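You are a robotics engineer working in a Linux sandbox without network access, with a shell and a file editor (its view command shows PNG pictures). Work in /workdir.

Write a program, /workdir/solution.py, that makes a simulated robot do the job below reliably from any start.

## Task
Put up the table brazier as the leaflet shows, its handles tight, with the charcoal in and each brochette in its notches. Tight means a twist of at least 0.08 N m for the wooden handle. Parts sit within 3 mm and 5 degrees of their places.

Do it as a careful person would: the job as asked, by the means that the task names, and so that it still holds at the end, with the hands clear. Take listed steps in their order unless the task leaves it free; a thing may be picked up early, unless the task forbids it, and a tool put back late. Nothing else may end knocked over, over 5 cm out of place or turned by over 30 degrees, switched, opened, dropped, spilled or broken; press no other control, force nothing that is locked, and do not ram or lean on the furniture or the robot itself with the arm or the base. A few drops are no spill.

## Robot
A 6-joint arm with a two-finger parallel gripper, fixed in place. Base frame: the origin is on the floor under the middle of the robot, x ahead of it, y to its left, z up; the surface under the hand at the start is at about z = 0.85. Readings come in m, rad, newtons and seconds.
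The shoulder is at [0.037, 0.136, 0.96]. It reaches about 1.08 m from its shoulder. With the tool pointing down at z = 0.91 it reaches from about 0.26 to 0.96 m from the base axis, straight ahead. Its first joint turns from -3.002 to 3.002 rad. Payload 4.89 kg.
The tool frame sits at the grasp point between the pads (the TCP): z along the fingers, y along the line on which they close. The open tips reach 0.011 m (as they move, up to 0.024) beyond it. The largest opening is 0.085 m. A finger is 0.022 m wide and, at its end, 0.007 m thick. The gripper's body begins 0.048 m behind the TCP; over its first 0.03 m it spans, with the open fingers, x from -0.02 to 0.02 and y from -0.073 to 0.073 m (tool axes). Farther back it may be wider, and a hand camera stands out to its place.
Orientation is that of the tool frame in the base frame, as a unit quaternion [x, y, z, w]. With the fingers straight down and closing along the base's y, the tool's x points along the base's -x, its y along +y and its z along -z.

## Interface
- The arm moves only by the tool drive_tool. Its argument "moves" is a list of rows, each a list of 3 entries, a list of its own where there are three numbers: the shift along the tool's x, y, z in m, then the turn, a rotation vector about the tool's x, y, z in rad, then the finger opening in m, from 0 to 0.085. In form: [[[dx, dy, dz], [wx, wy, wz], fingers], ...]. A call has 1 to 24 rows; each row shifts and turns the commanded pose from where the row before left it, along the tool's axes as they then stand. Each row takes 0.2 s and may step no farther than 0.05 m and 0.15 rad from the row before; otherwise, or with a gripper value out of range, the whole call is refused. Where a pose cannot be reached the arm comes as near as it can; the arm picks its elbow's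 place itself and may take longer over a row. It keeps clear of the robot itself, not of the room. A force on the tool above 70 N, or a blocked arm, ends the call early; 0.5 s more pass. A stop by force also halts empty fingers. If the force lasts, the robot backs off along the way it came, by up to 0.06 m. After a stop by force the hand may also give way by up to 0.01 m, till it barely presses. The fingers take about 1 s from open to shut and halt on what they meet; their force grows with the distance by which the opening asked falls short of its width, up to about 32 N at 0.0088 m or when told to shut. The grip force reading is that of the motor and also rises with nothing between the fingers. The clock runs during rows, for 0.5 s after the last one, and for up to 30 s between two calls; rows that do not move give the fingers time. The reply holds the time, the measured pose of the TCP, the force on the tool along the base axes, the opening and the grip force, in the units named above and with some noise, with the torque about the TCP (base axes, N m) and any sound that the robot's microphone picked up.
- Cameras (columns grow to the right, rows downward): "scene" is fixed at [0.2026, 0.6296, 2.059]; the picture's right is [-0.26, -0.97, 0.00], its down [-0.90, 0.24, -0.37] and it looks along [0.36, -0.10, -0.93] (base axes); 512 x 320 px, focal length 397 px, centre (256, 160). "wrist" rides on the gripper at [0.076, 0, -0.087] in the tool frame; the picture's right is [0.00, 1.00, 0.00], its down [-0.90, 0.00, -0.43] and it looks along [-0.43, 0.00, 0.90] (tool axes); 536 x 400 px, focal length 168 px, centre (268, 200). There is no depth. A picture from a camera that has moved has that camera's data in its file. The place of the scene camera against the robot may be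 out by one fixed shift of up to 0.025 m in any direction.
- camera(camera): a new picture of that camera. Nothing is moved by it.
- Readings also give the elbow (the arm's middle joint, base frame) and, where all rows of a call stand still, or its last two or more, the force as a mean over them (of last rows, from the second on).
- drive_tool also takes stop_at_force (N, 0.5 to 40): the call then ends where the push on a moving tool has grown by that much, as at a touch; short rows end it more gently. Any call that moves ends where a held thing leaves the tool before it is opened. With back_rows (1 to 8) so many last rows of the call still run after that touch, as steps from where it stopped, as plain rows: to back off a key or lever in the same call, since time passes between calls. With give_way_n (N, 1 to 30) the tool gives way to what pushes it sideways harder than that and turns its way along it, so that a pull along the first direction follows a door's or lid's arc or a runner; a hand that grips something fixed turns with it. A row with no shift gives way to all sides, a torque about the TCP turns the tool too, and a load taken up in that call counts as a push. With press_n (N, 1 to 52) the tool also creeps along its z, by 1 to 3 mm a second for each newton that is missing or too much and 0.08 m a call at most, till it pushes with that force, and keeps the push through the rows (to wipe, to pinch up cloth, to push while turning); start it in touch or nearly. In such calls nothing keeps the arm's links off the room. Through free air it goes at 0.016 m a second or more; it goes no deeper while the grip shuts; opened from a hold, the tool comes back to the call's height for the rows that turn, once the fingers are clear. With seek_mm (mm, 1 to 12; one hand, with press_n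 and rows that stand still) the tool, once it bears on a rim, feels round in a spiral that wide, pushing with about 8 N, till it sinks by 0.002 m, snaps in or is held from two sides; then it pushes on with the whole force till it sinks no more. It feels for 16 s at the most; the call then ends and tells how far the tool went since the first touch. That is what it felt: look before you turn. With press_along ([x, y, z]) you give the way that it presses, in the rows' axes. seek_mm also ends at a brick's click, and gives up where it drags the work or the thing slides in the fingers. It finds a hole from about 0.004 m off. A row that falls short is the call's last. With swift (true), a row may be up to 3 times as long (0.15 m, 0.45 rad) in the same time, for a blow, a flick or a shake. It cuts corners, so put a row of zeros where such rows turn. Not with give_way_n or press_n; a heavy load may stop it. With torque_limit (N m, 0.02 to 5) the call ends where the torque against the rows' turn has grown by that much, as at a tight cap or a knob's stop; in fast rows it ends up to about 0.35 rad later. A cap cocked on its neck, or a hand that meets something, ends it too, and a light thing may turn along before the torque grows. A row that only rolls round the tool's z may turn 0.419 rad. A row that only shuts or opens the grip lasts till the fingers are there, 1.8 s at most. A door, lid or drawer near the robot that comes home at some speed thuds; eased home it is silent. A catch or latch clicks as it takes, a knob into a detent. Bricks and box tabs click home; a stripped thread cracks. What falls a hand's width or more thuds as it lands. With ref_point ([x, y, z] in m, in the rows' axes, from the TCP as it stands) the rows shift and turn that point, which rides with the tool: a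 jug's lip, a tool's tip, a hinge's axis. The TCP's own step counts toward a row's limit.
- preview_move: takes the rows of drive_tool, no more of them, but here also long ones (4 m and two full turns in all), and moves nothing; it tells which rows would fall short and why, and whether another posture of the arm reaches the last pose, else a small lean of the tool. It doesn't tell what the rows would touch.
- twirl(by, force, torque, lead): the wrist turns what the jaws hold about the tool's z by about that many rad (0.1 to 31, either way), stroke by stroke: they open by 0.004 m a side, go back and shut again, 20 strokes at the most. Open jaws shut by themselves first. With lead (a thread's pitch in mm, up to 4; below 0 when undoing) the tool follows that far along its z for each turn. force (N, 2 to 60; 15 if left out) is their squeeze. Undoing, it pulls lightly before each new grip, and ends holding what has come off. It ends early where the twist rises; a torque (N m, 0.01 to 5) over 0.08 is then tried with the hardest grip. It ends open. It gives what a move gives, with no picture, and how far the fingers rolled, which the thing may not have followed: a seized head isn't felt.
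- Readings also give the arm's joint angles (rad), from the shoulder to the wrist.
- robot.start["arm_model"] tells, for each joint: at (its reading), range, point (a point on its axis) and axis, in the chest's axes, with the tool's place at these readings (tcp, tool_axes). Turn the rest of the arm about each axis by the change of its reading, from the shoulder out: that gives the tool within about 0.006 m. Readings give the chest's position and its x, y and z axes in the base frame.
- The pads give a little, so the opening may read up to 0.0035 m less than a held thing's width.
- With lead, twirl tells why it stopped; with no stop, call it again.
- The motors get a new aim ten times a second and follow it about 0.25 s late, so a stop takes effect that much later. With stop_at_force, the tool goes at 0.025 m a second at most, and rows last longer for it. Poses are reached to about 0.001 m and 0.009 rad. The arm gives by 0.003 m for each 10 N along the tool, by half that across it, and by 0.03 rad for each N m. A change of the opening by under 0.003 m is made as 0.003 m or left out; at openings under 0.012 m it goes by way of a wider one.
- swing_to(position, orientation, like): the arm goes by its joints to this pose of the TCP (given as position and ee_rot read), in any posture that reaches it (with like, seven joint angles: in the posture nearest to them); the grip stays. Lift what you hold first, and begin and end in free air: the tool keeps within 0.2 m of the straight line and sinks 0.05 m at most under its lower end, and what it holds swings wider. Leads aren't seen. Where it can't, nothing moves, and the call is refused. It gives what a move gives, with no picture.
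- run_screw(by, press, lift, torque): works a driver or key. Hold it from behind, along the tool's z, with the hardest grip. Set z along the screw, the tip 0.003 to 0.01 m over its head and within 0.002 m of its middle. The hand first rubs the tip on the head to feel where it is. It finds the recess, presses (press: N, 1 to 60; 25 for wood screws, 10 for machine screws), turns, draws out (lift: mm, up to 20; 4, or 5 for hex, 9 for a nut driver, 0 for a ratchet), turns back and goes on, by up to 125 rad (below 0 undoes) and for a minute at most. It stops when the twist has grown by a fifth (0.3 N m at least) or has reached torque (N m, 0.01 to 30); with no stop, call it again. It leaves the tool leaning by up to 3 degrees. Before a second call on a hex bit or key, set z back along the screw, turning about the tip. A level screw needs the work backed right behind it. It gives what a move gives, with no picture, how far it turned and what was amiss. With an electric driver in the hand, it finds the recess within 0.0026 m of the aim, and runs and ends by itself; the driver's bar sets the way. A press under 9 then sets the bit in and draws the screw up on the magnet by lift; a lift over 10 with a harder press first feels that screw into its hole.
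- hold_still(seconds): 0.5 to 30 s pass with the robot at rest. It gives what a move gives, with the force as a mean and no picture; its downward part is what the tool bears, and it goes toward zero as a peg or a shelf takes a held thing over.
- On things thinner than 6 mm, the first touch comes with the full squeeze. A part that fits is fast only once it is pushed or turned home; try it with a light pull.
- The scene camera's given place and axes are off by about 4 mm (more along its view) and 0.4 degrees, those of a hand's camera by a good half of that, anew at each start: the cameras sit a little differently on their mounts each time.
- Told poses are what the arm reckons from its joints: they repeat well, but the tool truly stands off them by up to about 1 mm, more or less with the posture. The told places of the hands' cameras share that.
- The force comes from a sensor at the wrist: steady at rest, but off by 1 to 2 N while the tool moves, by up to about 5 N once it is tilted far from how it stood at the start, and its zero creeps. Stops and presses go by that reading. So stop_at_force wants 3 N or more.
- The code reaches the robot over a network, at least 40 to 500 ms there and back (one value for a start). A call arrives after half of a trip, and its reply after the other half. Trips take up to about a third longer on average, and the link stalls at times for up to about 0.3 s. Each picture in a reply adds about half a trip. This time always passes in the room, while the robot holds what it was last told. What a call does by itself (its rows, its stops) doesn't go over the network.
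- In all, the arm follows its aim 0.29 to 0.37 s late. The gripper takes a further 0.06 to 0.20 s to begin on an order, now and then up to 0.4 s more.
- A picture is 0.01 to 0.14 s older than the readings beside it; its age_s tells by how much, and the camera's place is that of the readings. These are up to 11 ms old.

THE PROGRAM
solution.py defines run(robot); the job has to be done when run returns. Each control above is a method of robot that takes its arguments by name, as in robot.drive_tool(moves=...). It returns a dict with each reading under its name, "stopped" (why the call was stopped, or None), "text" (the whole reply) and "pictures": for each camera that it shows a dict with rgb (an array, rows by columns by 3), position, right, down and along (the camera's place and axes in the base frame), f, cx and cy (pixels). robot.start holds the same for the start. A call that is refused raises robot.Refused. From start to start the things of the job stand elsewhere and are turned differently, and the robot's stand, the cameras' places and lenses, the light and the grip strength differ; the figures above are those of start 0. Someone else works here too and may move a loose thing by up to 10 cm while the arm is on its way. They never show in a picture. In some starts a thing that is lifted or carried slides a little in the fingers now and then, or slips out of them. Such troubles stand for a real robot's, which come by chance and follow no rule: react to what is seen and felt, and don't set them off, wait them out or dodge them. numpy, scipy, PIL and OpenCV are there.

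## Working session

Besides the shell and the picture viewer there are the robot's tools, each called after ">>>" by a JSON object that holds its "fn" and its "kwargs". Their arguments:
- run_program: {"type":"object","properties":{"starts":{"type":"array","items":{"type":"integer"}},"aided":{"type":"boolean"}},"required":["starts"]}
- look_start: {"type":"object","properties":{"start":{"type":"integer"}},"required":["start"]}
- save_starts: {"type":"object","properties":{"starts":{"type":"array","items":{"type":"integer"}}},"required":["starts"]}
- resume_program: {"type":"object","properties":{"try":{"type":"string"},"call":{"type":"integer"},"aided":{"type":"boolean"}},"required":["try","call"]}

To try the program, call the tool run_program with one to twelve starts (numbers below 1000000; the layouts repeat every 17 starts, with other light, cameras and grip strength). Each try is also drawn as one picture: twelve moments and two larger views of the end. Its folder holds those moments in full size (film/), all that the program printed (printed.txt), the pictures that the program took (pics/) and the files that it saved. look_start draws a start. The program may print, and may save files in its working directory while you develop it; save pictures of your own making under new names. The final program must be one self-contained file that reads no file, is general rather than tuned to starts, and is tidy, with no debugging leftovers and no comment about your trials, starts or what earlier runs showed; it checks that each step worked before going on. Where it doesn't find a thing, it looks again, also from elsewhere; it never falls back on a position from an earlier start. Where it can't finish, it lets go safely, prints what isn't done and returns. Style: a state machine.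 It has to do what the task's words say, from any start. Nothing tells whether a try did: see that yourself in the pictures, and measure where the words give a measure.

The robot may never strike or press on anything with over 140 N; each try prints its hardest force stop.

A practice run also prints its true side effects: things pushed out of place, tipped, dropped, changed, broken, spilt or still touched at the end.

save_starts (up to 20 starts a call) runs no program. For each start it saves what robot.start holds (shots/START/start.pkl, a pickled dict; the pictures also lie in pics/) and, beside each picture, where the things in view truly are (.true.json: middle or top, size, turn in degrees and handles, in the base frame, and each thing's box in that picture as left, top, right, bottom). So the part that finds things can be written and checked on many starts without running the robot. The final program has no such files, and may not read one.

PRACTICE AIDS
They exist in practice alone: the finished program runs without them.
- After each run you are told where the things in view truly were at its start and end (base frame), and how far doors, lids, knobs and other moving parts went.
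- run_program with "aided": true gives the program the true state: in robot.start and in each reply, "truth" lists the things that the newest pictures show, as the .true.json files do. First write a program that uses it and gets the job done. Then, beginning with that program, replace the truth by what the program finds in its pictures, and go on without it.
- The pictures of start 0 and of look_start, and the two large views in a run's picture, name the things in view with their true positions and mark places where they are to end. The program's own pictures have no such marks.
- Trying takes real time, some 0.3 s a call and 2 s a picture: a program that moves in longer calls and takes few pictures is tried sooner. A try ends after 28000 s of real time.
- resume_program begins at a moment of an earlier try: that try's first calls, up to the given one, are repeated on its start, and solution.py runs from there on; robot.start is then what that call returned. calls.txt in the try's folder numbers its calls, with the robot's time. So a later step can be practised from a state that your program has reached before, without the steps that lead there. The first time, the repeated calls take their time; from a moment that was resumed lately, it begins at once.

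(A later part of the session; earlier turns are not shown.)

```bash
cd /workdir; cat src/50_room.py src/55_search.py src/60_arm.py
```

```text
# ---------------------------------------------------------------- free space

class Room:
    """A height map of the table and the things on it, in the board's axes."""

    CELL = 1.5 * MM
    CORNER = np.array([-0.55, -0.9])
    CELLS = (667, 1200)
    GROWTH = (1, 1, 2, 4, 6)
    WIDEST = sum(GROWTH) * CELL

    def __init__(self, board, things):
        self.origin = board.pose
        self.back = inverse(board.pose)
        self.heights = np.full(self.CELLS, -BOARD_THICKNESS, np.float32)
        for thing in (board, *things):
            for solid in thing.shape.solids:
                self.add(carry(self.back @ thing.pose, solid))

    def add(self, solid):
        low, high = self.cell(solid.min(0)), self.cell(solid.max(0)) + 1
        xs, ys = (self.CORNER[k] + np.arange(low[k], high[k], dtype=np.float32) * self.CELL for k in (0, 1))
        top, bottom = np.full((len(xs), len(ys)), solid[:, 2].max()), solid[:, 2].min()
        for a, b, c, d in np.unique(ConvexHull(solid).equations.round(6), axis=0):
            level = (0.4 * self.CELL * math.hypot(a, b) - a * xs[:, None] - b * ys - d) / math.copysign(max(abs(c), 1e-6), c)
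            top, bottom = (np.minimum(top, level), bottom) if math.copysign(1, c) > 0 else (top, np.maximum(bottom, level))
        patch = self.heights[low[0]:high[0], low[1]:high[1]]
        patch[:] = np.where(top >= bottom - 1e-5, np.maximum(patch, top), patch)

    def cell(self, local):
        return np.clip(np.rint((local[..., :2] - self.CORNER) / self.CELL), 0, np.subtract(self.CELLS, 1)).astype(int)

    def grown(self):
        maps = [self.heights]
        for cells in self.GROWTH:
            maps.append(cv2.dilate(maps[-1], cv2.getStructuringElement(cv2.MORPH_ELLIPSE, (2 * cells + 1,) * 2)))
        return np.stack(maps, -1)

    def above(self, points):
        """How high each point stands over what lies under it."""
        local = carry(self.back, points)
        cell = self.cell(local)
        return local[..., 2] - self.heights[cell[..., 0], cell[..., 1]]

    def ground(self, points, piled=False):
        """The points dropped onto what is broad enough to bear a part, and for piles also onto the highest
        thing near by; none on tall things."""
        levels = [(cv2.morphologyEx(self.heights, cv2.MORPH_OPEN, np.ones((23, 23))), 0.06)]
        levels += [(cv2.dilate(self.heights, np.ones((45, 45))), 0.098)] * piled
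        local = carry(self.back, points)
        cell = tuple(self.cell(local).T)
        dropped = [np.c_[local[:, :2], heights[cell]][heights[cell] < limit] for heights, limit in levels]
        return carry(self.origin, np.unique(np.vstack(dropped), axis=0))

    def clearance(self, points):
        """The least distance of the points from anything in the map, up to WIDEST; below zero, inside."""
        local = carry(self.back, points)
        cell = self.cell(local)
        gaps = local[..., 2:] - self.grown[cell[..., 0], cell[..., 1]]
        return np.minimum(gaps, np.cumsum((0,) + self.GROWTH) * self.CELL).max(-1).min(-1)

    def in_sight(self, eye, points):
        shares = np.geomspace(0.03, 1, 40)[:, None, None]
        return (self.above(points + shares * (eye - points)) > -1 * MM).all(0)

    def settle(self, shape, at):
        """The pose in which the shape comes to rest here, tipping over an edge if it must."""
        middle = carry(at, shape.middle)
        points = carry(at, shape.skin) - middle
        tilt = np.eye(3)
        for step in (12, 6, 3, 1.5):
            tilts = np.array([tilt] + [turn(spin[:3, 0], k * step * DEG)[:3, :3] @ tilt for spin in spins(8) for k in (1, 2)])
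            needs = -self.above(points @ tilts.transpose(0, 2, 1) + middle).min(1)
            best = np.argmin(needs + 0.2 * MM * (np.arange(len(tilts)) > 0))
            tilt = tilts[best]
        return pose(middle + needs[best] * EZ, tilt) @ pose(-middle) @ at


# ---------------------------------------------------------------- finding things

def board_guesses(view):
    """Rough poses of the board in the scene picture, best first: a long plank of wood,
    the dark frame on its middle, the green sides along its far edge."""
    cell, height = 6 * MM, 25 * MM
    x, y = np.meshgrid(np.arange(-0.17, 0.18, cell), np.arange(-0.5, 0.5, cell), indexing="ij")
    plank = (np.abs(x + 5 * MM) < 0.115) & (np.abs(y) < 0.469)
    frame = (np.abs(x) < 0.056) & (np.abs(y) < 0.12)
    sides = (np.abs(x - 0.112) < 0.022) & (np.abs(y) < 0.23)
    patterns = np.float32([plank & ~frame & ~sides, 1 - 0.4 * plank - 1.2 * frame - 0.8 * sides, sides])
    red, green, blue = np.moveaxis(np.log(view.image + 10), -1, 0)
    features = [red - blue, green, np.maximum(green - red, -0.1)]
    floor = np.stack(np.meshgrid(np.arange(-0.1, 1.4, cell), np.arange(-1.4, 1.4, cell), [0], indexing="ij"), -1)[:, :, 0]
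    faint = np.float32(0.03 * (np.indices(floor.shape[:2]).sum(0) % 2))
    found = []
    for yaw in np.arange(-60, 61, 2) * DEG:
        plane = shift(z=TABLE_HEIGHT + height) @ turn(EZ, yaw)
        spots, inside = view.pixels(carry(plane, floor))
        match = sum(cv2.matchTemplate(np.where(inside, view.sample(feature, spots), np.median(feature)) + faint,
                                      pattern, cv2.TM_CCOEFF_NORMED) for feature, pattern in zip(features, patterns))
        corner = np.unravel_index(match.argmax(), match.shape)
        found.append((match.max(), plane @ pose(floor[corner] - (x[0, 0], y[0, 0], height - BOARD_THICKNESS))))
    return apart(found, 0.08)


def apart(scored, distance, centre=(0, 0, 0)):
    """The best of the scored poses, each with its centre at least the distance from all better ones."""
    kept, places = [], np.zeros((0, 3))
    for score, at in sorted(scored, key=lambda item: -item[0]):
        if (norm(places - carry(at, centre)) > distance).all():
            kept.append((score, at))
            places = np.vstack([places, carry(at, centre)])
    return kept


def tints(rgb):
    red, green, blue = np.moveaxis(np.log(rgb + 8), -1, 0)
    return np.stack([red - green, blue - green, green], -1)


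def likeness(tint, colour):
    """How well tints, less that of the table, go with a colour: 1 within its ranges, 0 well outside."""
    low, high = np.array(colour, np.float32).T
    outside = np.maximum(np.maximum(low - tint, tint - high), 0) / np.float32((0.07, 0.07, 0.2))
    return np.clip(1 - outside.sum(-1), 0, 1)


class Sweep:
    """A view made ready for trying many poses at once: edges by direction, colours, and what is covered."""

    BINS = 8

    def __init__(self, view, white):
        self.view = view
        self.tint = tints(view.image) - np.float32(white)
        self.colours = {}
        dx, dy = (cv2.Sobel(view.image, -1, *order) / 8 for order in ((1, 0), (0, 1)))
        even, odd = (dx * dx - dy * dy).sum(2), 2 * (dx * dy).sum(2)
        size = np.hypot(even, odd) + 1e-6
        strength = view.strength(np.sqrt(size))
        leeway = np.ones((3, 3) if view.eye[2] > TABLE_HEIGHT + 0.2 else (5, 5))
        layers = []
        for angle in np.arange(self.BINS) * 2 * math.pi / self.BINS:
            layer = strength * np.maximum((even * math.cos(angle) + odd * math.sin(angle)) / size, 0) ** 2
            layer = cv2.dilate(layer.astype(np.float32), leeway)
            layers.append(layer - 0.6 * cv2.blur(layer, (17, 17)))
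        self.edges = np.stack(layers)
        self.free = np.pad(np.ones(np.subtract(size.shape, 4), np.float32), 2)
        self.cover(view.gripper)

    def cover(self, thing):
        for solid in thing.shape.solids:
            points = carry(thing.pose, solid)
            spots, inside = self.view.pixels(points[(points - self.view.eye) @ self.view.camera[:3, 2] > 0.005])
            if inside.any():
                outline = cv2.convexHull(spots.round().astype(np.int32))
                cv2.fillConvexPoly(self.free, outline, 0)
                cv2.polylines(self.free, [outline], True, 0, 2)

    def locate(self, points, places):
        """Pixels of the points, shifted to each of the places."""
        view = self.view
        shifts, local = np.float32(places @ view.camera[:3, :3]).T, np.float32(carry(inverse(view.camera), points)).T
        x, y, z = shifts[:, :, None] + local[:, None]
        scale = np.float32(view.focal) / np.maximum(z, 1e-3)
        return tuple(np.clip(side * scale + np.float32(view.centre[k] + 0.5), 0, view.size[k] - 1).astype(np.int32)
                     for side, k in ((y, 1), (x, 0)))

    def painted(self, points, colour, places):
        """For each place, how many of the points show the colour and how many show at all, as shares."""
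        if colour not in self.colours:
            self.colours[colour] = likeness(self.tint, colour)
        pixels = self.locate(points, places)
        free = self.free[pixels]
        return np.array([(self.colours[colour][pixels] * free).mean(1), free.mean(1)])

    def outlined(self, shape, axes, places):
        """For each place, how much of the shape's outline lies on edges and how much shows, as shares."""
        middle = pose(places.mean(0), axes)
        points, ways, one, two, _ = shape.edges
        to_eye = carry(inverse(middle), self.view.eye) - points
        pick = np.flatnonzero((one * to_eye).sum(1) * (two * to_eye).sum(1) < 0)
        pick = pick[::max(1, len(pick) // 50)]
        points, ways = points[pick] @ axes.T, ways[pick] @ axes.T
        along = np.subtract(*(self.view.pixels(points + middle[:3, 3] + k * MM * ways)[0] for k in (1, 0)))
        bins = np.rint(np.arctan2(along[:, 0], -along[:, 1]) / math.pi * self.BINS).astype(int) % self.BINS
        pixels = self.locate(points, places)
        free = self.free[pixels]
        return np.array([(self.edges[(bins, *pixels)] * free).mean(1), free.mean(1)])


def pooled(shares):
    hits, shown = sum(shares)
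    return hits / (shown + 0.1)


def colouring(paint, axes, places, sweeps):
    return np.min([np.ones(len(places))] + [pooled(sweep.painted(points @ axes.T, colour, places) for sweep in sweeps)
                                            for points, colour in paint], axis=0)


def scan(shape, paint, rests, sweeps, ground):
    """Poses, best first, at which the shape's outline and colours show if it rests on the ground points."""
    found = []
    tiles = np.unique(np.floor(ground[:, :2] / 0.08), axis=0, return_inverse=True)[1]
    for tile in range(tiles.max(initial=-1) + 1):
        points = ground[tiles == tile]
        shown = [sweep.free[sweep.locate(np.zeros((1, 3)), points)].mean() for sweep in sweeps]
        order = np.argsort([(share + 0.01) ** -1 * norm(sweep.view.eye - points[0]) for share, sweep in zip(shown, sweeps)])
        near = [sweeps[k] for k in order[:3]]
        if paint and max(colouring([(box((0,), (0,), (z,)), paint[0][1])], np.eye(3), points, near).max() for z in (8, 40)) < 0.4:
            continue
        for rest in rests:
            axes = rest[:3, :3]
            places = points - (*(axes @ shape.middle)[:2], (shape.corners @ axes[2]).min() - rest[2, 3])
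            coloured = colouring(paint, axes, places, near)
            places, coloured = places[coloured > 0.45], coloured[coloured > 0.45]
            if len(places):
                scores = coloured * pooled(sweep.outlined(shape, axes, places) for sweep in near)
                best = np.argsort(-scores)[:40]
                far = best[norm(places[best] - places[best[0]]) > 0.02]
                found += [(scores[k], pose(places[k], axes)) for k in (best[0], *far[:1])]
    return apart([item for item in found if item[0] > 0.08], 0.014, shape.middle)


# ---------------------------------------------------------------- the arm

class Chain:
    """The arm's kinematics, elbow up. A posture holds base, shoulder and elbow angles,
    then the pitch, roll and spin of the tool against the plane of the arm."""

    BALL = lathe([(1000, 0), (700, -700), (0, -1000)], sides=8)[:17]

    def __init__(self, start):
        model = start["arm_model"]
        points, axes = np.array(model["point"]), unit(model["axis"])
        side = axes[1]

        def length(first, second):
            link = points[second] - points[first]
            return norm(link - (link @ side) * side)

        self.foot = points[0] + start["chest position"]
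        self.upper, self.fore = length(1, 3), length(3, 4)
        self.sideways = (points[5] - points[0]) @ side
        self.wrist = (points[5] - points[6]) @ axes[5]
        self.flange = norm(model["tcp"] - points[5] + self.wrist * axes[5])
        self.last_spin = model["range"][6][1] - 0.06

    def joints(self, posture):
        """Places of the elbow and of the three wrist joints, and the pose of the tool."""
        base, shoulder, elbow, pitch, roll, spin = posture
        plane = pose(self.foot) @ turn(EZ, base)
        first = self.upper * np.array([math.sin(shoulder), 0, math.cos(shoulder)])
        second = first + self.fore * np.array([math.sin(shoulder + elbow), 0, math.cos(shoulder + elbow)])
        third = second + self.sideways * EY
        head = plane @ pose(third) @ turn(EY, pitch) @ shift(x=self.wrist)
        tool = head @ turn(EX, roll) @ turn(EZ, spin) @ DOWNWARD @ shift(z=self.flange)
        return np.vstack([carry(plane, [first, second, third]), head[:3, 3]]), tool

    def tool(self, posture):
        return self.joints(posture)[1]

    def solve(self, tool, least_bend=0.2):
        """The posture that puts the tool at this pose, or None."""
        x, y, z = tool[:3, 3] - self.flange * tool[:3, 2] - self.foot
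        radius = math.hypot(x, y)
        if radius < 0.3:
            return None
        base = math.atan2(y, x) - math.asin(self.sideways / radius)
        axes = (turn(EZ, -base) @ tool @ DOWNWARD)[:3, :3]
        pitch, roll = math.atan2(axes[0, 2], axes[2, 2]), -math.asin(np.clip(axes[1, 2], -1, 1))
        spin = math.atan2(axes[1, 0], axes[1, 1])
        out = math.sqrt(radius ** 2 - self.sideways ** 2) - self.wrist * math.cos(pitch)
        up = z + self.wrist * math.sin(pitch)
        bend = (out ** 2 + up ** 2 - self.upper ** 2 - self.fore ** 2) / (2 * self.upper * self.fore)
        if not -0.85 < bend < math.cos(least_bend) or abs(spin) > self.last_spin or abs(roll) > 1.25:
            return None
        elbow = math.acos(bend)
        shoulder = math.atan2(out, up) - math.atan2(self.fore * math.sin(elbow), self.upper + self.fore * bend)
        return np.array([base, shoulder, elbow, pitch, roll, spin]) if shoulder + elbow - pitch > -1.05 else None

    def body(self, posture):
        """Points on the underside of the forearm and the wrist."""
        (elbow, first, second, third), tool = self.joints(posture)
        centres = [first + share * (elbow - first) for share in (0, 0.15, 0.3, 0.5)]
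        centres += [(first + second) / 2, second, second + 0.3 * (second - third), third, third - 0.04 * tool[:3, 2]]
        return (np.array(centres)[:, None] + 0.052 * self.BALL).reshape(-1, 3)


class Arm:
    """Drives the robot along poses and keeps its latest readings."""

    MOST_ROWS = 24
    LEAST_STEP = np.repeat((1 * MM, 0.5 * DEG), 3)

    def __init__(self, robot):
        self.robot = robot
        self.chain = Chain(robot.start)
        self.read(robot.start)
        self.aim = self.tool
        self.opening = min(self.width, WIDE_OPEN)
        self.correction = HOME

    def read(self, reply):
        self.reply = reply
        self.tool = pose(reply["position"], Rotation.from_quat(reply["ee_rot"]).as_matrix())
        self.width = reply["width"]
        self.force = np.array(reply.get("mean force", reply["ft_force"]))

    def drive(self, poses, **options):
        """Runs one row for each pose; tells whether the call went through to its end."""
        steps = [between(a, b) for a, b in zip([self.aim] + poses, poses)]
        rows = [[step[:3].tolist(), step[3:].tolist(), float(self.opening)] for step in steps]
        self.read(self.robot.drive_tool(moves=rows, **options))
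        error = between(poses[-1], self.tool)
        arrived = not self.reply["stopped"] and norm(error[:3]) < 5 * MM and norm(error[3:]) < 0.05
        travelled = norm(np.sum(steps, axis=0)[:3]) > 0.06
        self.aim = blend(poses[-1], self.tool, 0.3 * travelled) if arrived else self.tool
        return arrived

    def follow(self, path, stride, **options):
        """Goes through the poses in rows of the stride at most, starting and stopping gently."""
        path = [self.aim] + list(path)
        steps = np.array([between(a, b) for a, b in zip(path, path[1:])])
        costs = np.maximum(norm(steps[:, :3]) / stride, norm(steps[:, 3:]) / min(4.5 * stride, 0.14))
        marks = np.r_[0, np.cumsum(costs + 1e-6)]
        calls = math.ceil(marks[-1] / (self.MOST_ROWS - 4))
        count = math.ceil(marks[-1] / calls) + 4
        ease = np.cumsum(np.minimum(np.minimum(np.arange(1, count + 1), np.arange(count, 0, -1)), 3))
        for call in range(calls):
            places = np.interp((call + ease / ease[-1]) / calls * marks[-1], marks, np.arange(len(path)))
            starts = np.minimum(places.astype(int), len(path) - 2)
            if not self.drive([blend(path[k], path[k + 1], at - k) for k, at in zip(starts, places)], **options):
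                return False
        return True

    def trim(self, goal):
        """Takes out what the readings show is left between the tool and the goal, in the arm's least steps."""
        for _ in range(2):
            step = np.trunc(between(self.tool, goal) / self.LEAST_STEP * 1.7).clip(-1, 1) * self.LEAST_STEP
            if step.any():
                self.drive([self.aim @ nudge(step)])

    def feel(self, goal, force, stride=2 * MM):
        """Goes slowly to the goal; tells whether it got there without a touch."""
        return self.follow([goal], stride, stop_at_force=force)

    def grip(self, opening):
        """Sets the fingers and waits for them."""
        if abs(opening - self.opening) > 0.5 * MM:
            self.opening = float(np.clip(opening, 0, WIDE_OPEN))
            self.drive([self.aim] * 3)

    def twirl(self, **options):
        """Turns what the fingers hold; they end open."""
        self.read(self.robot.twirl(**options))
        self.aim, self.opening = self.tool, self.width

    def look(self):
        picture = self.robot.camera(camera="wrist")["pictures"]["wrist"]
        return View(picture, self.correction, Thing(hand(self.width, whole=False), self.tool))


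class Route:
    """Finds ways for the hand, and for what it holds, through a room."""

    MARGIN = 11 * MM

    def __init__(self, chain, room, opening, load=None):
        self.chain = chain
        self.room = room
        self.points = hand(opening).skin
        if load is not None:
            self.points = np.vstack([self.points, carry(load.pose, load.shape.skin)])
        self.droop = np.outer((np.arange(len(self.points)) >= len(hand(opening).skin)) * norm(self.points), -0.06 * EZ)

    def clearance(self, posture):
        points = carry(self.chain.tool(posture), self.points) + self.droop
        return self.room.clearance(np.vstack([points, self.chain.body(posture)]))

    def straight(self, start, goal, least_bend=0.1):
        """Postures along the straight line between two poses of the tool, or None."""
        step = between(start, goal)
        count = 1 + int(max(norm(step[:3]) / (6 * MM), norm(step[3:]) / 0.04))
        postures = [self.chain.solve(start @ nudge(step * k / count), least_bend) for k in range(count + 1)]
        if any(posture is None for posture in postures) or np.abs(np.diff(postures, axis=0)).max() > 1:
            return None
        return postures

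    @staticmethod
    def swing(start, goal):
        count = 2 + int(np.abs(goal - start) @ (0.8, 0.8, 0.5, 0.25, 0.25, 0.12) / (14 * MM))
        return list(np.linspace(start, goal, count))

    def exits(self, posture, retreat):
        """Ways up from a posture, each with its length and its legs. They draw in toward the robot where
        the reach ends, and go on level, away from the back of the table, by the retreat."""
        tool = self.chain.tool(posture)
        inward = unit((self.chain.foot - tool[:3, 3]) * (1, 1, 0))
        yield 0, [[posture]]
        for height in (0.025, 0.05, 0.08, 0.12, 0.17, 0.25):
            ways = (self.straight(tool, pose(height * (EZ + share * inward)) @ tool) for share in (0, 0.2, 0.4, 0.7, 1.2))
            for way in itertools.islice(filter(None, ways), 1):
                yield height, [way]
                top = self.chain.tool(way[-1])
                level = retreat and self.straight(top, shift(-retreat) @ top)
                if level:
                    yield height + retreat, [way, level]

    def plan(self, start, goal):
        """Legs of tool poses that lead from the start to the goal clear of everything, or None."""
        ends = [self.chain.solve(tool, 0.02) for tool in (start, goal)]
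        if any(posture is None for posture in ends):
            return None
        return self.search(ends, 0.2, 0) or self.search(ends, 0.04, 0.09)

    def search(self, ends, widening, retreat):
        """Tries ever higher ways; the clearance at either end has to widen to the margin at the given rate."""
        tools = [self.chain.tool(posture) for posture in ends]
        slack = [min(self.clearance(posture), self.MARGIN) - 1.6 * MM for posture in ends]

        def clear(legs):
            postures = [posture for leg in legs for posture in leg]
            for posture in postures[1::3] + postures[2::3] + postures[::3]:
                away = [norm(self.chain.tool(posture)[:2, 3] - end[:2, 3]) for end in tools]
                if self.clearance(posture) < min(self.MARGIN, *(room + widening * far for room, far in zip(slack, away))):
                    return False
            return True

        ups, downs = ([way for way in self.exits(posture, retreat) if clear(way[1])] for posture in ends)
        for (_, up), (_, down) in sorted(itertools.product(ups, downs), key=lambda pair: pair[0][0] + pair[1][0]):
            first, last = up[-1][-1], down[-1][-1]
            for bends in ([], [(0, -0.15, 0.15, 0, 0, 0)], [(0, -0.45, 0.55, 0, 0, 0)]):
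                stops = [first, *((first + last) / 2 + bend for bend in bends), last]
                swings = [self.swing(a, b) for a, b in zip(stops, stops[1:])]
                if clear(swings):
                    legs = up + swings + [leg[::-1] for leg in down[::-1]]
                    return [[self.chain.tool(posture) for posture in leg[1:]] for leg in legs if len(leg) > 1]
        return None
```

```bash
cd /workdir; cat src/70_site.py src/80_plan.py
```

```text
# ---------------------------------------------------------------- the work place as it is known

LEAST_MERIT = 0.42
SURE_MERIT = 0.5
DROOP = 0.8  # radians for each metre by which a part's middle lies beside the pads
LEVEL = belief((1, 1, 0.4), (0.05, 0.05, 0.2))
UNSEEN = Shape([box((-280, 120), (-520, 650), (-12, 65))])


def grid(centre, xs, ys, step):
    """Points on a level grid round a pose, along its own axes."""
    return carry(centre, [(x, y, 0) for x in np.arange(xs[0], xs[1] + step / 2, step)
                          for y in np.arange(ys[0], ys[1] + step / 2, step)])


class Site:
    """The board, the frame and the parts that have been found."""

    def __init__(self, board_pose):
        self.board = Thing(BOARD, board_pose)
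        self.frame = Thing(FRAME, raised(board_pose, FRAME_HEIGHT))
        self.parts = []
        self.surveys = 0
        self.white = np.zeros(3)

    def things(self, without=None):
        return [thing for thing in (Thing(FITTINGS, self.board.pose), self.frame, *self.parts) if thing is not without]

    def room(self, without=None):
        around = [CLUTTER] if self.surveys else [CLUTTER, UNSEEN]
        return Room(self.board, [Thing(shape, self.board.pose) for shape in around] + self.things(without))

    def lay(self, frame_pose):
        self.frame.pose = frame_pose
        self.board.pose = raised(frame_pose, -FRAME_HEIGHT)

    def undone(self):
        return [step for step in range(len(STEPS)) if not any(part.step == step for part in self.parts)]

    def bearer(self, step):
        """The thing that a step's part sits on, and the pose in which the leaflet has that thing."""
        if STEPS[step].kind is not CHARCOAL:
            return self.frame, self.frame.pose
        grate = next(part for part in self.parts if part.kind is FIRE_GRATE)
        nominal = [self.frame.pose @ STEPS[grate.step].seat @ twin for twin in FIRE_GRATE.twins]
        return grate, min(nominal, key=lambda at: norm(between(grate.pose, at)[3:]))

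    def seat(self, step):
        bearer, nominal = self.bearer(step)
        return bearer.pose @ inverse(nominal) @ self.frame.pose @ STEPS[step].seat

    def on_stud(self, part):
        return any(part.misfit(self.frame.pose @ step.seat)[0] < 0.01 for step in STEPS if step.kind is KNOB)

    def drift(self, thing, view):
        """The small shift by which a view shows a level thing off its known pose."""
        return fit(thing.shape, thing.pose, [view], self.things(thing), LEVEL, (3, 2, 1.5)) @ inverse(thing.pose)

    def register(self, views):
        """Takes the arm's small errors out of views that show the frame."""
        for view in views:
            view.camera = inverse(self.drift(self.frame, view)) @ view.camera
        return views

    def find_frame(self, views, reach):
        """Looks for the frame near its supposed pose; tells whether it is there."""
        rests = [pose(axes=self.frame.pose[:3, :3]) @ turn(EZ, yaw * DEG) for yaw in range(-6, 7, 2)]
        ground = grid(self.board.pose, (-reach, reach), (-reach, reach), 3 * MM)
        for _, at in scan(FRAME, [], rests, [Sweep(view, self.white) for view in views], ground)[:3]:
            at = fit(FRAME, at, views, (), belief(8, (0.02, 0.02, 3)))
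            if support(FRAME, at, views) > 0.4:
                self.lay(at)
                return True
        return False

    def take_white(self, views):
        """Takes the table's colour from the strip in front of the board."""
        strip = grid(raised(self.board.pose, -BOARD_THICKNESS), (-0.25, -0.14), (-0.4, 0.4), 0.02)
        seen = [view.sample(view.image, view.pixels(strip)[0][None])[0][view.sees(strip)] for view in views]
        self.white = np.median(tints(np.vstack(seen)), axis=0)

    def merit(self, kind, at, views, others):
        """How well the views bear out a part of this kind at this pose, from 0 to 1."""
        shares = []
        for points, colour in kind.paint:
            points = carry(at, points)
            seen = [view.sample(view.image, view.pixels(points)[0][None])[0][view.sees(points, others)] for view in views]
            if len(np.vstack(seen)):
                shares.append(likeness(tints(np.vstack(seen)) - self.white, colour).mean())
        return support(kind.shape, at, views, others) * min(1, 1.5 * min(shares, default=0))

    def refine(self, kind, starts, views, others, room):
        """The best fit from several starting poses that rests on something, with its merit."""
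        best = 0.0, starts[0]
        for start in starts:
            at = fit(kind.shape, start, views, others, belief(6, 12))
            heights = room.above(carry(at, kind.shape.skin))
            if heights.min() < 7 * MM and np.percentile(heights, 25) > -4 * MM:
                best = max(best, (self.merit(kind, at, views, others), at), key=lambda item: item[0])
        return best

    def measure(self, part, views, seat=None):
        """Fits a part anew in close views; returns the merit. It is taken to stand level on what is
        under it, or in the seat that it was put in, unless the views speak against that."""
        kind, room, others, starts = part.kind, self.room(part), self.things(part), [part.pose]
        if kind is CHARCOAL:
            starts += [pose(part.middle, tilt[:3, :3]) for tilt in leans((15, 40, 90), 8)]
        merit, at = self.refine(kind, starts, views, others, room)
        at = min((at @ twin for twin in kind.twins), key=lambda twin: round(-twin[2, 2], 3))
        if seat is not None:
            seat = min((seat @ twin for twin in kind.twins), key=lambda twin: norm(between(twin, at)[3:]))
        else:
            axis = at[:3, 2 if kind.round else np.abs(at[2, :3]).argmax()]
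            if abs(axis[2]) > math.cos(10 * DEG):
                seat = plumb(at, axis * np.sign(axis[2]), kind.shape.middle)
                seat = raised(seat, -room.above(carry(seat, kind.shape.skin)).min())
        if seat is not None:
            firmness = belief((3, 3, 0.2), (0.1, 0.1, 2), pose(axes=seat[:3, :3].T))
            level = fit(kind.shape, seat, views, others, firmness, (4, 2.5, 1.5))
            if self.merit(kind, level, views, others) > merit - 0.07:
                merit, at = max(merit, self.merit(kind, level, views, others)), level
        if merit > LEAST_MERIT:
            part.pose = at
        return merit

    def confirm(self, part, view, earlier):
        """Tells whether a last view shows the part where the earlier ones did, and adds it to the fit."""
        others = self.things(part)
        at = fit(part.shape, part.pose, [view], others, belief(2, 2), (3, 2, 1.5))
        if norm(carry(at, part.shape.middle) - part.middle) > 3 * MM or self.merit(part.kind, at, [view], others) < 0.3:
            return False
        part.pose = fit(part.shape, part.pose, [view, *earlier], others, belief(2, 0.1), (2, 1.5))
        return True

    def held(self, part, taken, width, view):
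        """The part's pose against the tool as a view shows it, given that at the grip. It droops where its weight
        hangs beside the pads. It may have sunk or swung between them, which a plate seen on edge does not show."""
        tool, others = view.gripper.pose, self.things(part)
        pads = shift(z=fingertip(width) - 7 * MM) @ turn(EY, math.atan2(-tool[2, 0], -tool[2, 2]))
        grasp = inverse(taken) @ pads
        droop = DROOP * carry(taken, part.shape.middle)[1]
        guesses = [(0.2, 0, 0, 0.2, 0.1)]
        if np.ptp(carry(taken, part.shape.corners)[:, 1]) > 5 * MM:
            guesses += [(0.08, sunk, 0, 2.5, 0.3) for sunk in (4, 8)]
            guesses += [(-0.002 * abs(swing), sunk, swing, 2, 3) for sunk in (0, 4) for swing in (-22, -14, -6, 6, 14, 22)]
        best = 0.0, taken
        for trust, sunk, swing, loose_z, loose_swing in guesses:
            start = tool @ pads @ nudge((0, 0, sunk * MM, droop, swing * DEG, 0)) @ inverse(grasp)
            firmness = belief((0.2, 0.6, loose_z), (0.05 + 0.5 * abs(droop) / DEG, loose_swing, 0.02), grasp)
            at = fit(part.shape, start, [view], others, firmness, (4, 2.5, 1.5))
            best = max(best, (support(part.shape, at, [view], others) + trust, inverse(tool) @ at), key=lambda item: item[0])
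        return best[1]

    def follow(self, thing, views):
        """Fits a level thing anew that may have been nudged."""
        thing.pose = fit(thing.shape, thing.pose, views, self.things(thing), LEVEL, (3, 2, 1.5))

    def audit(self, views):
        """Forgets the loose parts that the views do not show where they were."""
        for part in [part for part in self.parts if part.step is None]:
            near, others = nearest_views(views, part.middle), self.things(part)
            at = fit(part.shape, part.pose, near, others, belief(2, 2), (3, 2, 1.5))
            if self.merit(part.kind, at, near, others) < LEAST_MERIT:
                self.parts.remove(part)

    def missing(self, kind):
        return kind.count - sum(part.kind is kind for part in self.parts)

    def admit(self, kind, rated, least):
        """Takes the best of the rated poses for missing parts of the kind, where there is room for them."""
        for merit, at in sorted(rated, key=lambda item: -item[0]):
            part = Part(kind, at)
            if merit > least and self.missing(kind) and not any(overlap(part, other) for other in self.parts):
                self.parts.append(part)

    def find(self, kind, views, area):
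        """Looks in the views for the missing parts of a kind: in the board's holders, then all over
        the area, and at last on top of the other things."""
        if not self.missing(kind):
            return
        room = self.room()
        rests = [pose(axes=self.board.pose[:3, :3]) @ rest for rest in kind.attitudes]

        def rate(starts):
            return self.refine(kind, starts, nearest_views(views, carry(starts[0], kind.shape.middle)), self.things(), room)

        self.admit(kind, [rate([self.board.pose @ home]) for home in kind.homes], SURE_MERIT)
        for piled, least in ((False, LEAST_MERIT), (True, SURE_MERIT)):
            if self.missing(kind):
                sweeps = [Sweep(view, self.white) for view in views]
                for sweep, thing in itertools.product(sweeps, self.things()):
                    if not piled or thing.shape is kind.shape:
                        sweep.cover(thing)
                peaks = scan(kind.shape, kind.paint, rests, sweeps, room.ground(area, piled))[:2 * self.missing(kind) + 5]
                self.admit(kind, [rate([at, room.settle(kind.shape, at)]) for _, at in peaks], least)


def plumb(at, axis, pivot):
    """The pose turned about a point of its own so that the axis stands straight up."""
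    point = carry(at, pivot)
    return pose(point) @ turn(np.cross(axis, EZ), angle_between(axis, EZ)) @ pose(-point) @ at


def nearest_views(views, point, count=4):
    showing = [view for view in views if view.sees(point[None])[0]] or views
    return sorted(showing, key=lambda view: norm(view.eye - point))[:count]


def overlap(first, second):
    """Whether two things reach well into each other."""
    if norm(first.middle - second.middle) > first.shape.radius + second.shape.radius:
        return False
    depths = second.shape.depth(carry(inverse(second.pose) @ first.pose, first.shape.skin))
    return depths.max() > 4 * MM or (depths > -3 * MM).mean() > 0.6


def leans(angles, count):
    return [HOME] + [turn(spin[:3, 0], angle * DEG) for angle in angles for spin in spins(count)]


def viewpoints(route, opening, now, points, distance, earlier, yaw):
    """Tool poses that show the points well and from other sides than the earlier eyes, best first."""
    chain, target = route.chain, points.mean(0)
    posture_now = chain.solve(now, 0.02)
    exposed = route.room.above(points) > -1 * MM
    options = []
    for spin, lean, bearing in itertools.product(spins(12), leans((22, 40), 8), ((0, -0.3), (-0.4, -0.2), (0.4, -0.2), (0, -0.05))):
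        tool = lean @ spin @ DOWNWARD
        camera = tool @ CAMERA_MOUNT
        way = camera[:3, :3] @ unit((*bearing, 1))
        slant = angle_between(way, -EZ)
        cost = 0.6 * angle_between(lean[:3, 2], EZ) + 3 * max(slant - 0.25 - 0.3 * bool(earlier), 0)
        cost += sum(4 * max(0.7 - angle_between(way, target - other), 0) for other in earlier)
        cost += 2 * angle_between(spin[:3, 0], turn(EZ, yaw)[:3, 0]) if yaw is not None else 0
        for stretch in (1, 1.3, 1.7, 2.2):
            at = pose(target - stretch * distance * way - camera[:3, 3]) @ tool
            posture = chain.solve(at, 0.25)
            if posture is not None:
                spinning = 0.1 * abs(posture[5]) + (0.2 * abs(posture[5] - posture_now[5]) if posture_now is not None else 0)
                options.append((cost + 3 * (stretch - 1) + spinning, at, posture))
    gripper, rated = hand(opening, whole=False), []
    for cost, tool, posture in sorted(options, key=lambda option: option[0]):
        while rated and rated[0][0] < cost:
            yield rated.pop(0)[1]
        if route.clearance(posture) > 0.018:
            local = carry(inverse(tool @ CAMERA_MOUNT), points)
            seen = (np.abs(local[:, :2]) < local[:, 2:] * (1.4, 1.1)).all(1)
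            seen &= ~gripper.hides(CAMERA_MOUNT[:3, 3], carry(inverse(tool), points), 2 * MM)
            seen &= route.room.in_sight(carry(tool, CAMERA_MOUNT[:3, 3]), points) | ~exposed
            rated = sorted(rated + [(cost + 5 * (1 - seen.mean()), tool)], key=lambda option: option[0])
    yield from (tool for _, tool in rated)


# ---------------------------------------------------------------- choosing grasps

APPROACH = 0.036
STEEPEST = 1.1
Stand = collections.namedtuple("Stand", "cost at tool opening lift")
Plan = collections.namedtuple("Plan", "cost grasp pick place final")
NO_STAND = Stand(np.inf, None, None, None, None)
NO_PLAN = Plan(np.inf, None, None, None, False)


def backed_off(tool, distance=APPROACH):
    return tool @ shift(z=-distance)


def alike(first, second):
    """Whether two poses of the tool put the fingers in about the same places."""
    steps = [between(first @ spin, second) for spin in spins(2)]
    return any(norm(step[:3]) < 12 * MM and norm(step[3:]) < 12 * DEG for step in steps)


def tightness(clearance):
    """The cost of working at this clearance."""
    millimetres = np.asarray(clearance) / MM
    return np.where(millimetres >= 0, np.interp(millimetres, (0, 1.5, 4, 8), (8, 4, 1.2, 0)), np.inf)


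class Access:
    """How the open hand can come to the grasps on a part that lies at one pose, and rise from there."""

    TAKING = ((14 * MM, 0), (8 * MM, 0.5), (5 * MM, 1.8))
    SETTING = ((8 * MM, 0),)

    def __init__(self, chain, room, kind, at, taking, shunned):
        self.chain, self.room, self.kind, self.shunned = chain, room, kind, shunned
        self.slacks = self.TAKING if taking else self.SETTING
        self.stands = {}
        self.poses = at @ np.array(kind.twins)
        self.tools = self.poses[:, None] @ np.array([grasp.reach if taking else grasp.tool for grasp in kind.grasps])
        heights = np.arange(14, 75, 3) * MM
        free = room.clearance(carry(at, kind.shape.skin) + heights[:, None, None] * EZ) >= (2.5 if taking else 8) * MM
        self.lift = heights[free.argmax() if free.any() else -1]
        slants = np.arccos(np.clip(-self.tools[..., 2, 2], -1, 1))
        self.leanings = np.where(slants < STEEPEST, slants + 3 * np.abs(self.tools[..., 2, 1]), np.inf)
        self.bounds = np.full_like(self.leanings, np.inf)
        widths = np.array([grasp.width for grasp in kind.grasps])
        for width, (slack, cost) in itertools.product(set(widths), self.slacks):
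            index = np.isfinite(self.leanings) & (widths == width)
            costs = self.leanings[index] + cost + self.crowding(self.tools[index], width + slack, "corners")
            self.bounds[index] = np.minimum(self.bounds[index], costs)

    def crowding(self, tools, opening, detail):
        """The cost of having the hand at these poses; its tips may come closer to things than the rest of it."""
        points = getattr(hand(opening), detail)
        tips = points[:, 2] > fingertip(opening) - 6 * MM
        points = points @ np.swapaxes(tools[..., :3, :3], -1, -2) + tools[..., None, :3, 3]
        lowest = self.room.clearance(points[..., tips, :])
        clearance = np.minimum(lowest + 2.5 * MM, self.room.clearance(points[..., ~tips, :]))
        return np.where(lowest > 0.6 * MM, tightness(clearance), np.inf)

    def rate(self, twin, index):
        """The best stand for one grasp with the part one way round; its cost is infinite if there is none."""
        tool, grasp = self.tools[twin, index], self.kind.grasps[index]
        postures = [self.chain.solve(at, 0.14) for at in (tool, backed_off(tool), raised(tool, self.lift + 10 * MM))]
        if any(posture is None for posture in postures) or np.ptp(postures, axis=0)[5] > 1:
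            return NO_STAND
        cost = self.leanings[twin, index] + 0.3 * abs(postures[0][5]) + 4 * max(0.45 - min(p[2] for p in postures), 0)
        cost += 1.5 * sum(alike(tool, other) for other in self.shunned)
        way = np.array([backed_off(tool, share * APPROACH) for share in (0, 0.3, 0.65, 1)])
        body = tightness(self.room.clearance(self.chain.body(postures[0])) - 2 * MM)
        options = [Stand(cost + extra + max(body, *self.crowding(way, grasp.width + slack, "skin")),
                         self.poses[twin], tool, max(grasp.width + slack, 13 * MM), self.lift)
                   for slack, extra in (self.slacks if grasp.tip is None else self.slacks[:1])]
        return min(options, key=lambda option: option.cost)

    def stand(self, index):
        """The best stand for one grasp, whichever way round the part may be."""
        if index not in self.stands:
            best = NO_STAND
            for twin in np.argsort(self.bounds[:, index]):
                if self.bounds[twin, index] >= best.cost:
                    break
                best = min(best, self.rate(twin, index), key=lambda option: option.cost)
            self.stands[index] = best
        return self.stands[index]


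class Planner:
    """Chooses how to take a part and how to set it down, in a room that holds everything else."""

    def __init__(self, chain, room, kind, failed=()):
        self.chain = chain
        self.room = room
        self.kind = kind
        self.costs = np.array([grasp.cost + 0.5 * sum(grasp is plan.grasp for plan in failed) for grasp in kind.grasps])
        self.shunned = [plan.pick.tool for plan in failed]
        self.known = {}

    def access(self, at, taking):
        key = at.tobytes(), taking
            self.known[key] = Access(self.chain, self.room, self.kind, at, taking, self.shunned)

    def direct(self, at, target, final):
        """The cheapest plan that brings the part from its pose to the target in one go."""
        picks, places = self.access(at, True), self.access(target, False)
        costs = self.costs.copy()
        if final and self.kind is KNOB:
            costs[[angle_between(grasp.tool[:3, 2], -EZ) > 10 * DEG for grasp in self.kind.grasps]] = np.inf
        if abs(at[2, 1]) < math.cos(6 * DEG):
            costs[[grasp.tip is not None for grasp in self.kind.grasps]] = np.inf
        bounds = costs + picks.bounds.min(0) + places.bounds.min(0)
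        best = NO_PLAN
        for index in np.argsort(bounds):
            if bounds[index] >= best.cost:
                break
            if picks.stand(index).cost < np.inf:
                pick, place = picks.stand(index), places.stand(index)
                plan = Plan(costs[index] + pick.cost + place.cost, self.kind.grasps[index], pick, place, final)
                best = min(best, plan, key=lambda option: option.cost)
        return best

    def resting_places(self, rest, start, goal):
        """A few of a rest's places that are free, the least out of the way first."""
        places, taken = self.room.origin @ np.array(rest), np.zeros((0, 3))
        for place in places[np.argsort(norm(places[:, :3, 3] - start) + norm(places[:, :3, 3] - goal))]:
            if len(taken) < 8 and (norm(taken - place[:3, 3]) > 0.07).all():
                under = carry(place, self.kind.shape.skin)
                under[:, 2] = under[:, 2].min() + 6.1 * MM
                if self.room.clearance(under + 0.012 * np.array([[EX], [-EX], [EY], [-EY]])).min() > 5.9 * MM:
                    taken = np.vstack([taken, place[:3, 3]])
                    yield place

    def plan(self, at, seat, rests):
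        """A plan that seats the part, or else one that leaves it on the table in one of the rests, from where
        it can be brought on by way of the rests before that one. Its cost is infinite if there is no way."""
        best = self.direct(at, seat, True)
        for count, rest in enumerate(rests):
            for place in self.resting_places(rest, at[:3, 3], seat[:3, 3]):
                if best.cost < 7 + count:
                    return best
                first = self.direct(at, place, False)
                if first.cost + 1.5 < best.cost:
                    cost = max(first.cost, self.plan(place, seat, rests[:count]).cost) + 1.5
                    best = min(best, first._replace(cost=cost), key=lambda option: option.cost)
        return best

    def parking(self, plan):
        """The plan changed so that it leaves the part on the table, turned as it was to be set down."""
        index = next(k for k, grasp in enumerate(self.kind.grasps) if grasp is plan.grasp)
        rest = on_table(self.kind.shape, pose(axes=(self.room.back @ plan.place.at)[:3, :3]))
        places = self.resting_places(rest, plan.pick.at[:3, 3], plan.place.at[:3, 3])
        place = min((self.access(at, False).stand(index) for at in places), key=lambda stand: stand.cost, default=NO_STAND)
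        return plan._replace(cost=place.cost, place=place, final=False)

    def drags(self, at):
        """Tool poses that put the shut fingers on top of the part, each with a way to drag it into the open."""
        points = carry(at, self.kind.shape.skin)
        probes = (points + np.array([4, 12, 20])[:, None, None] * MM * EZ)[..., None, :]
        ways = sorted((0.03 * spin[:3, 0] for spin in spins(12)), key=lambda way: -self.room.clearance(probes + way).sum())
        top = points[points[:, 2] > points[:, 2].max() - 2 * MM]
        top = top[np.argsort(norm(top - top.mean(0)))][::max(1, len(top) // 16)]
        for way in ways[:5]:
            tools = (pose(point) @ lean @ spin @ DOWNWARD @ shift(z=-fingertip(0))
                     for lean, point, spin in itertools.product(leans((15,), 6), top, spins(8)))
            for tool in tools:
                stops = [raised(tool, APPROACH)] + [pose(share * way + 5 * MM * EZ) @ tool for share in (0, 0.5, 1)]
                if all(self.room.clearance(carry(stop, hand(0).skin)) > 2.5 * MM and self.chain.solve(stop) is not None
                       for stop in stops):
                    yield tool, way
                    break
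```

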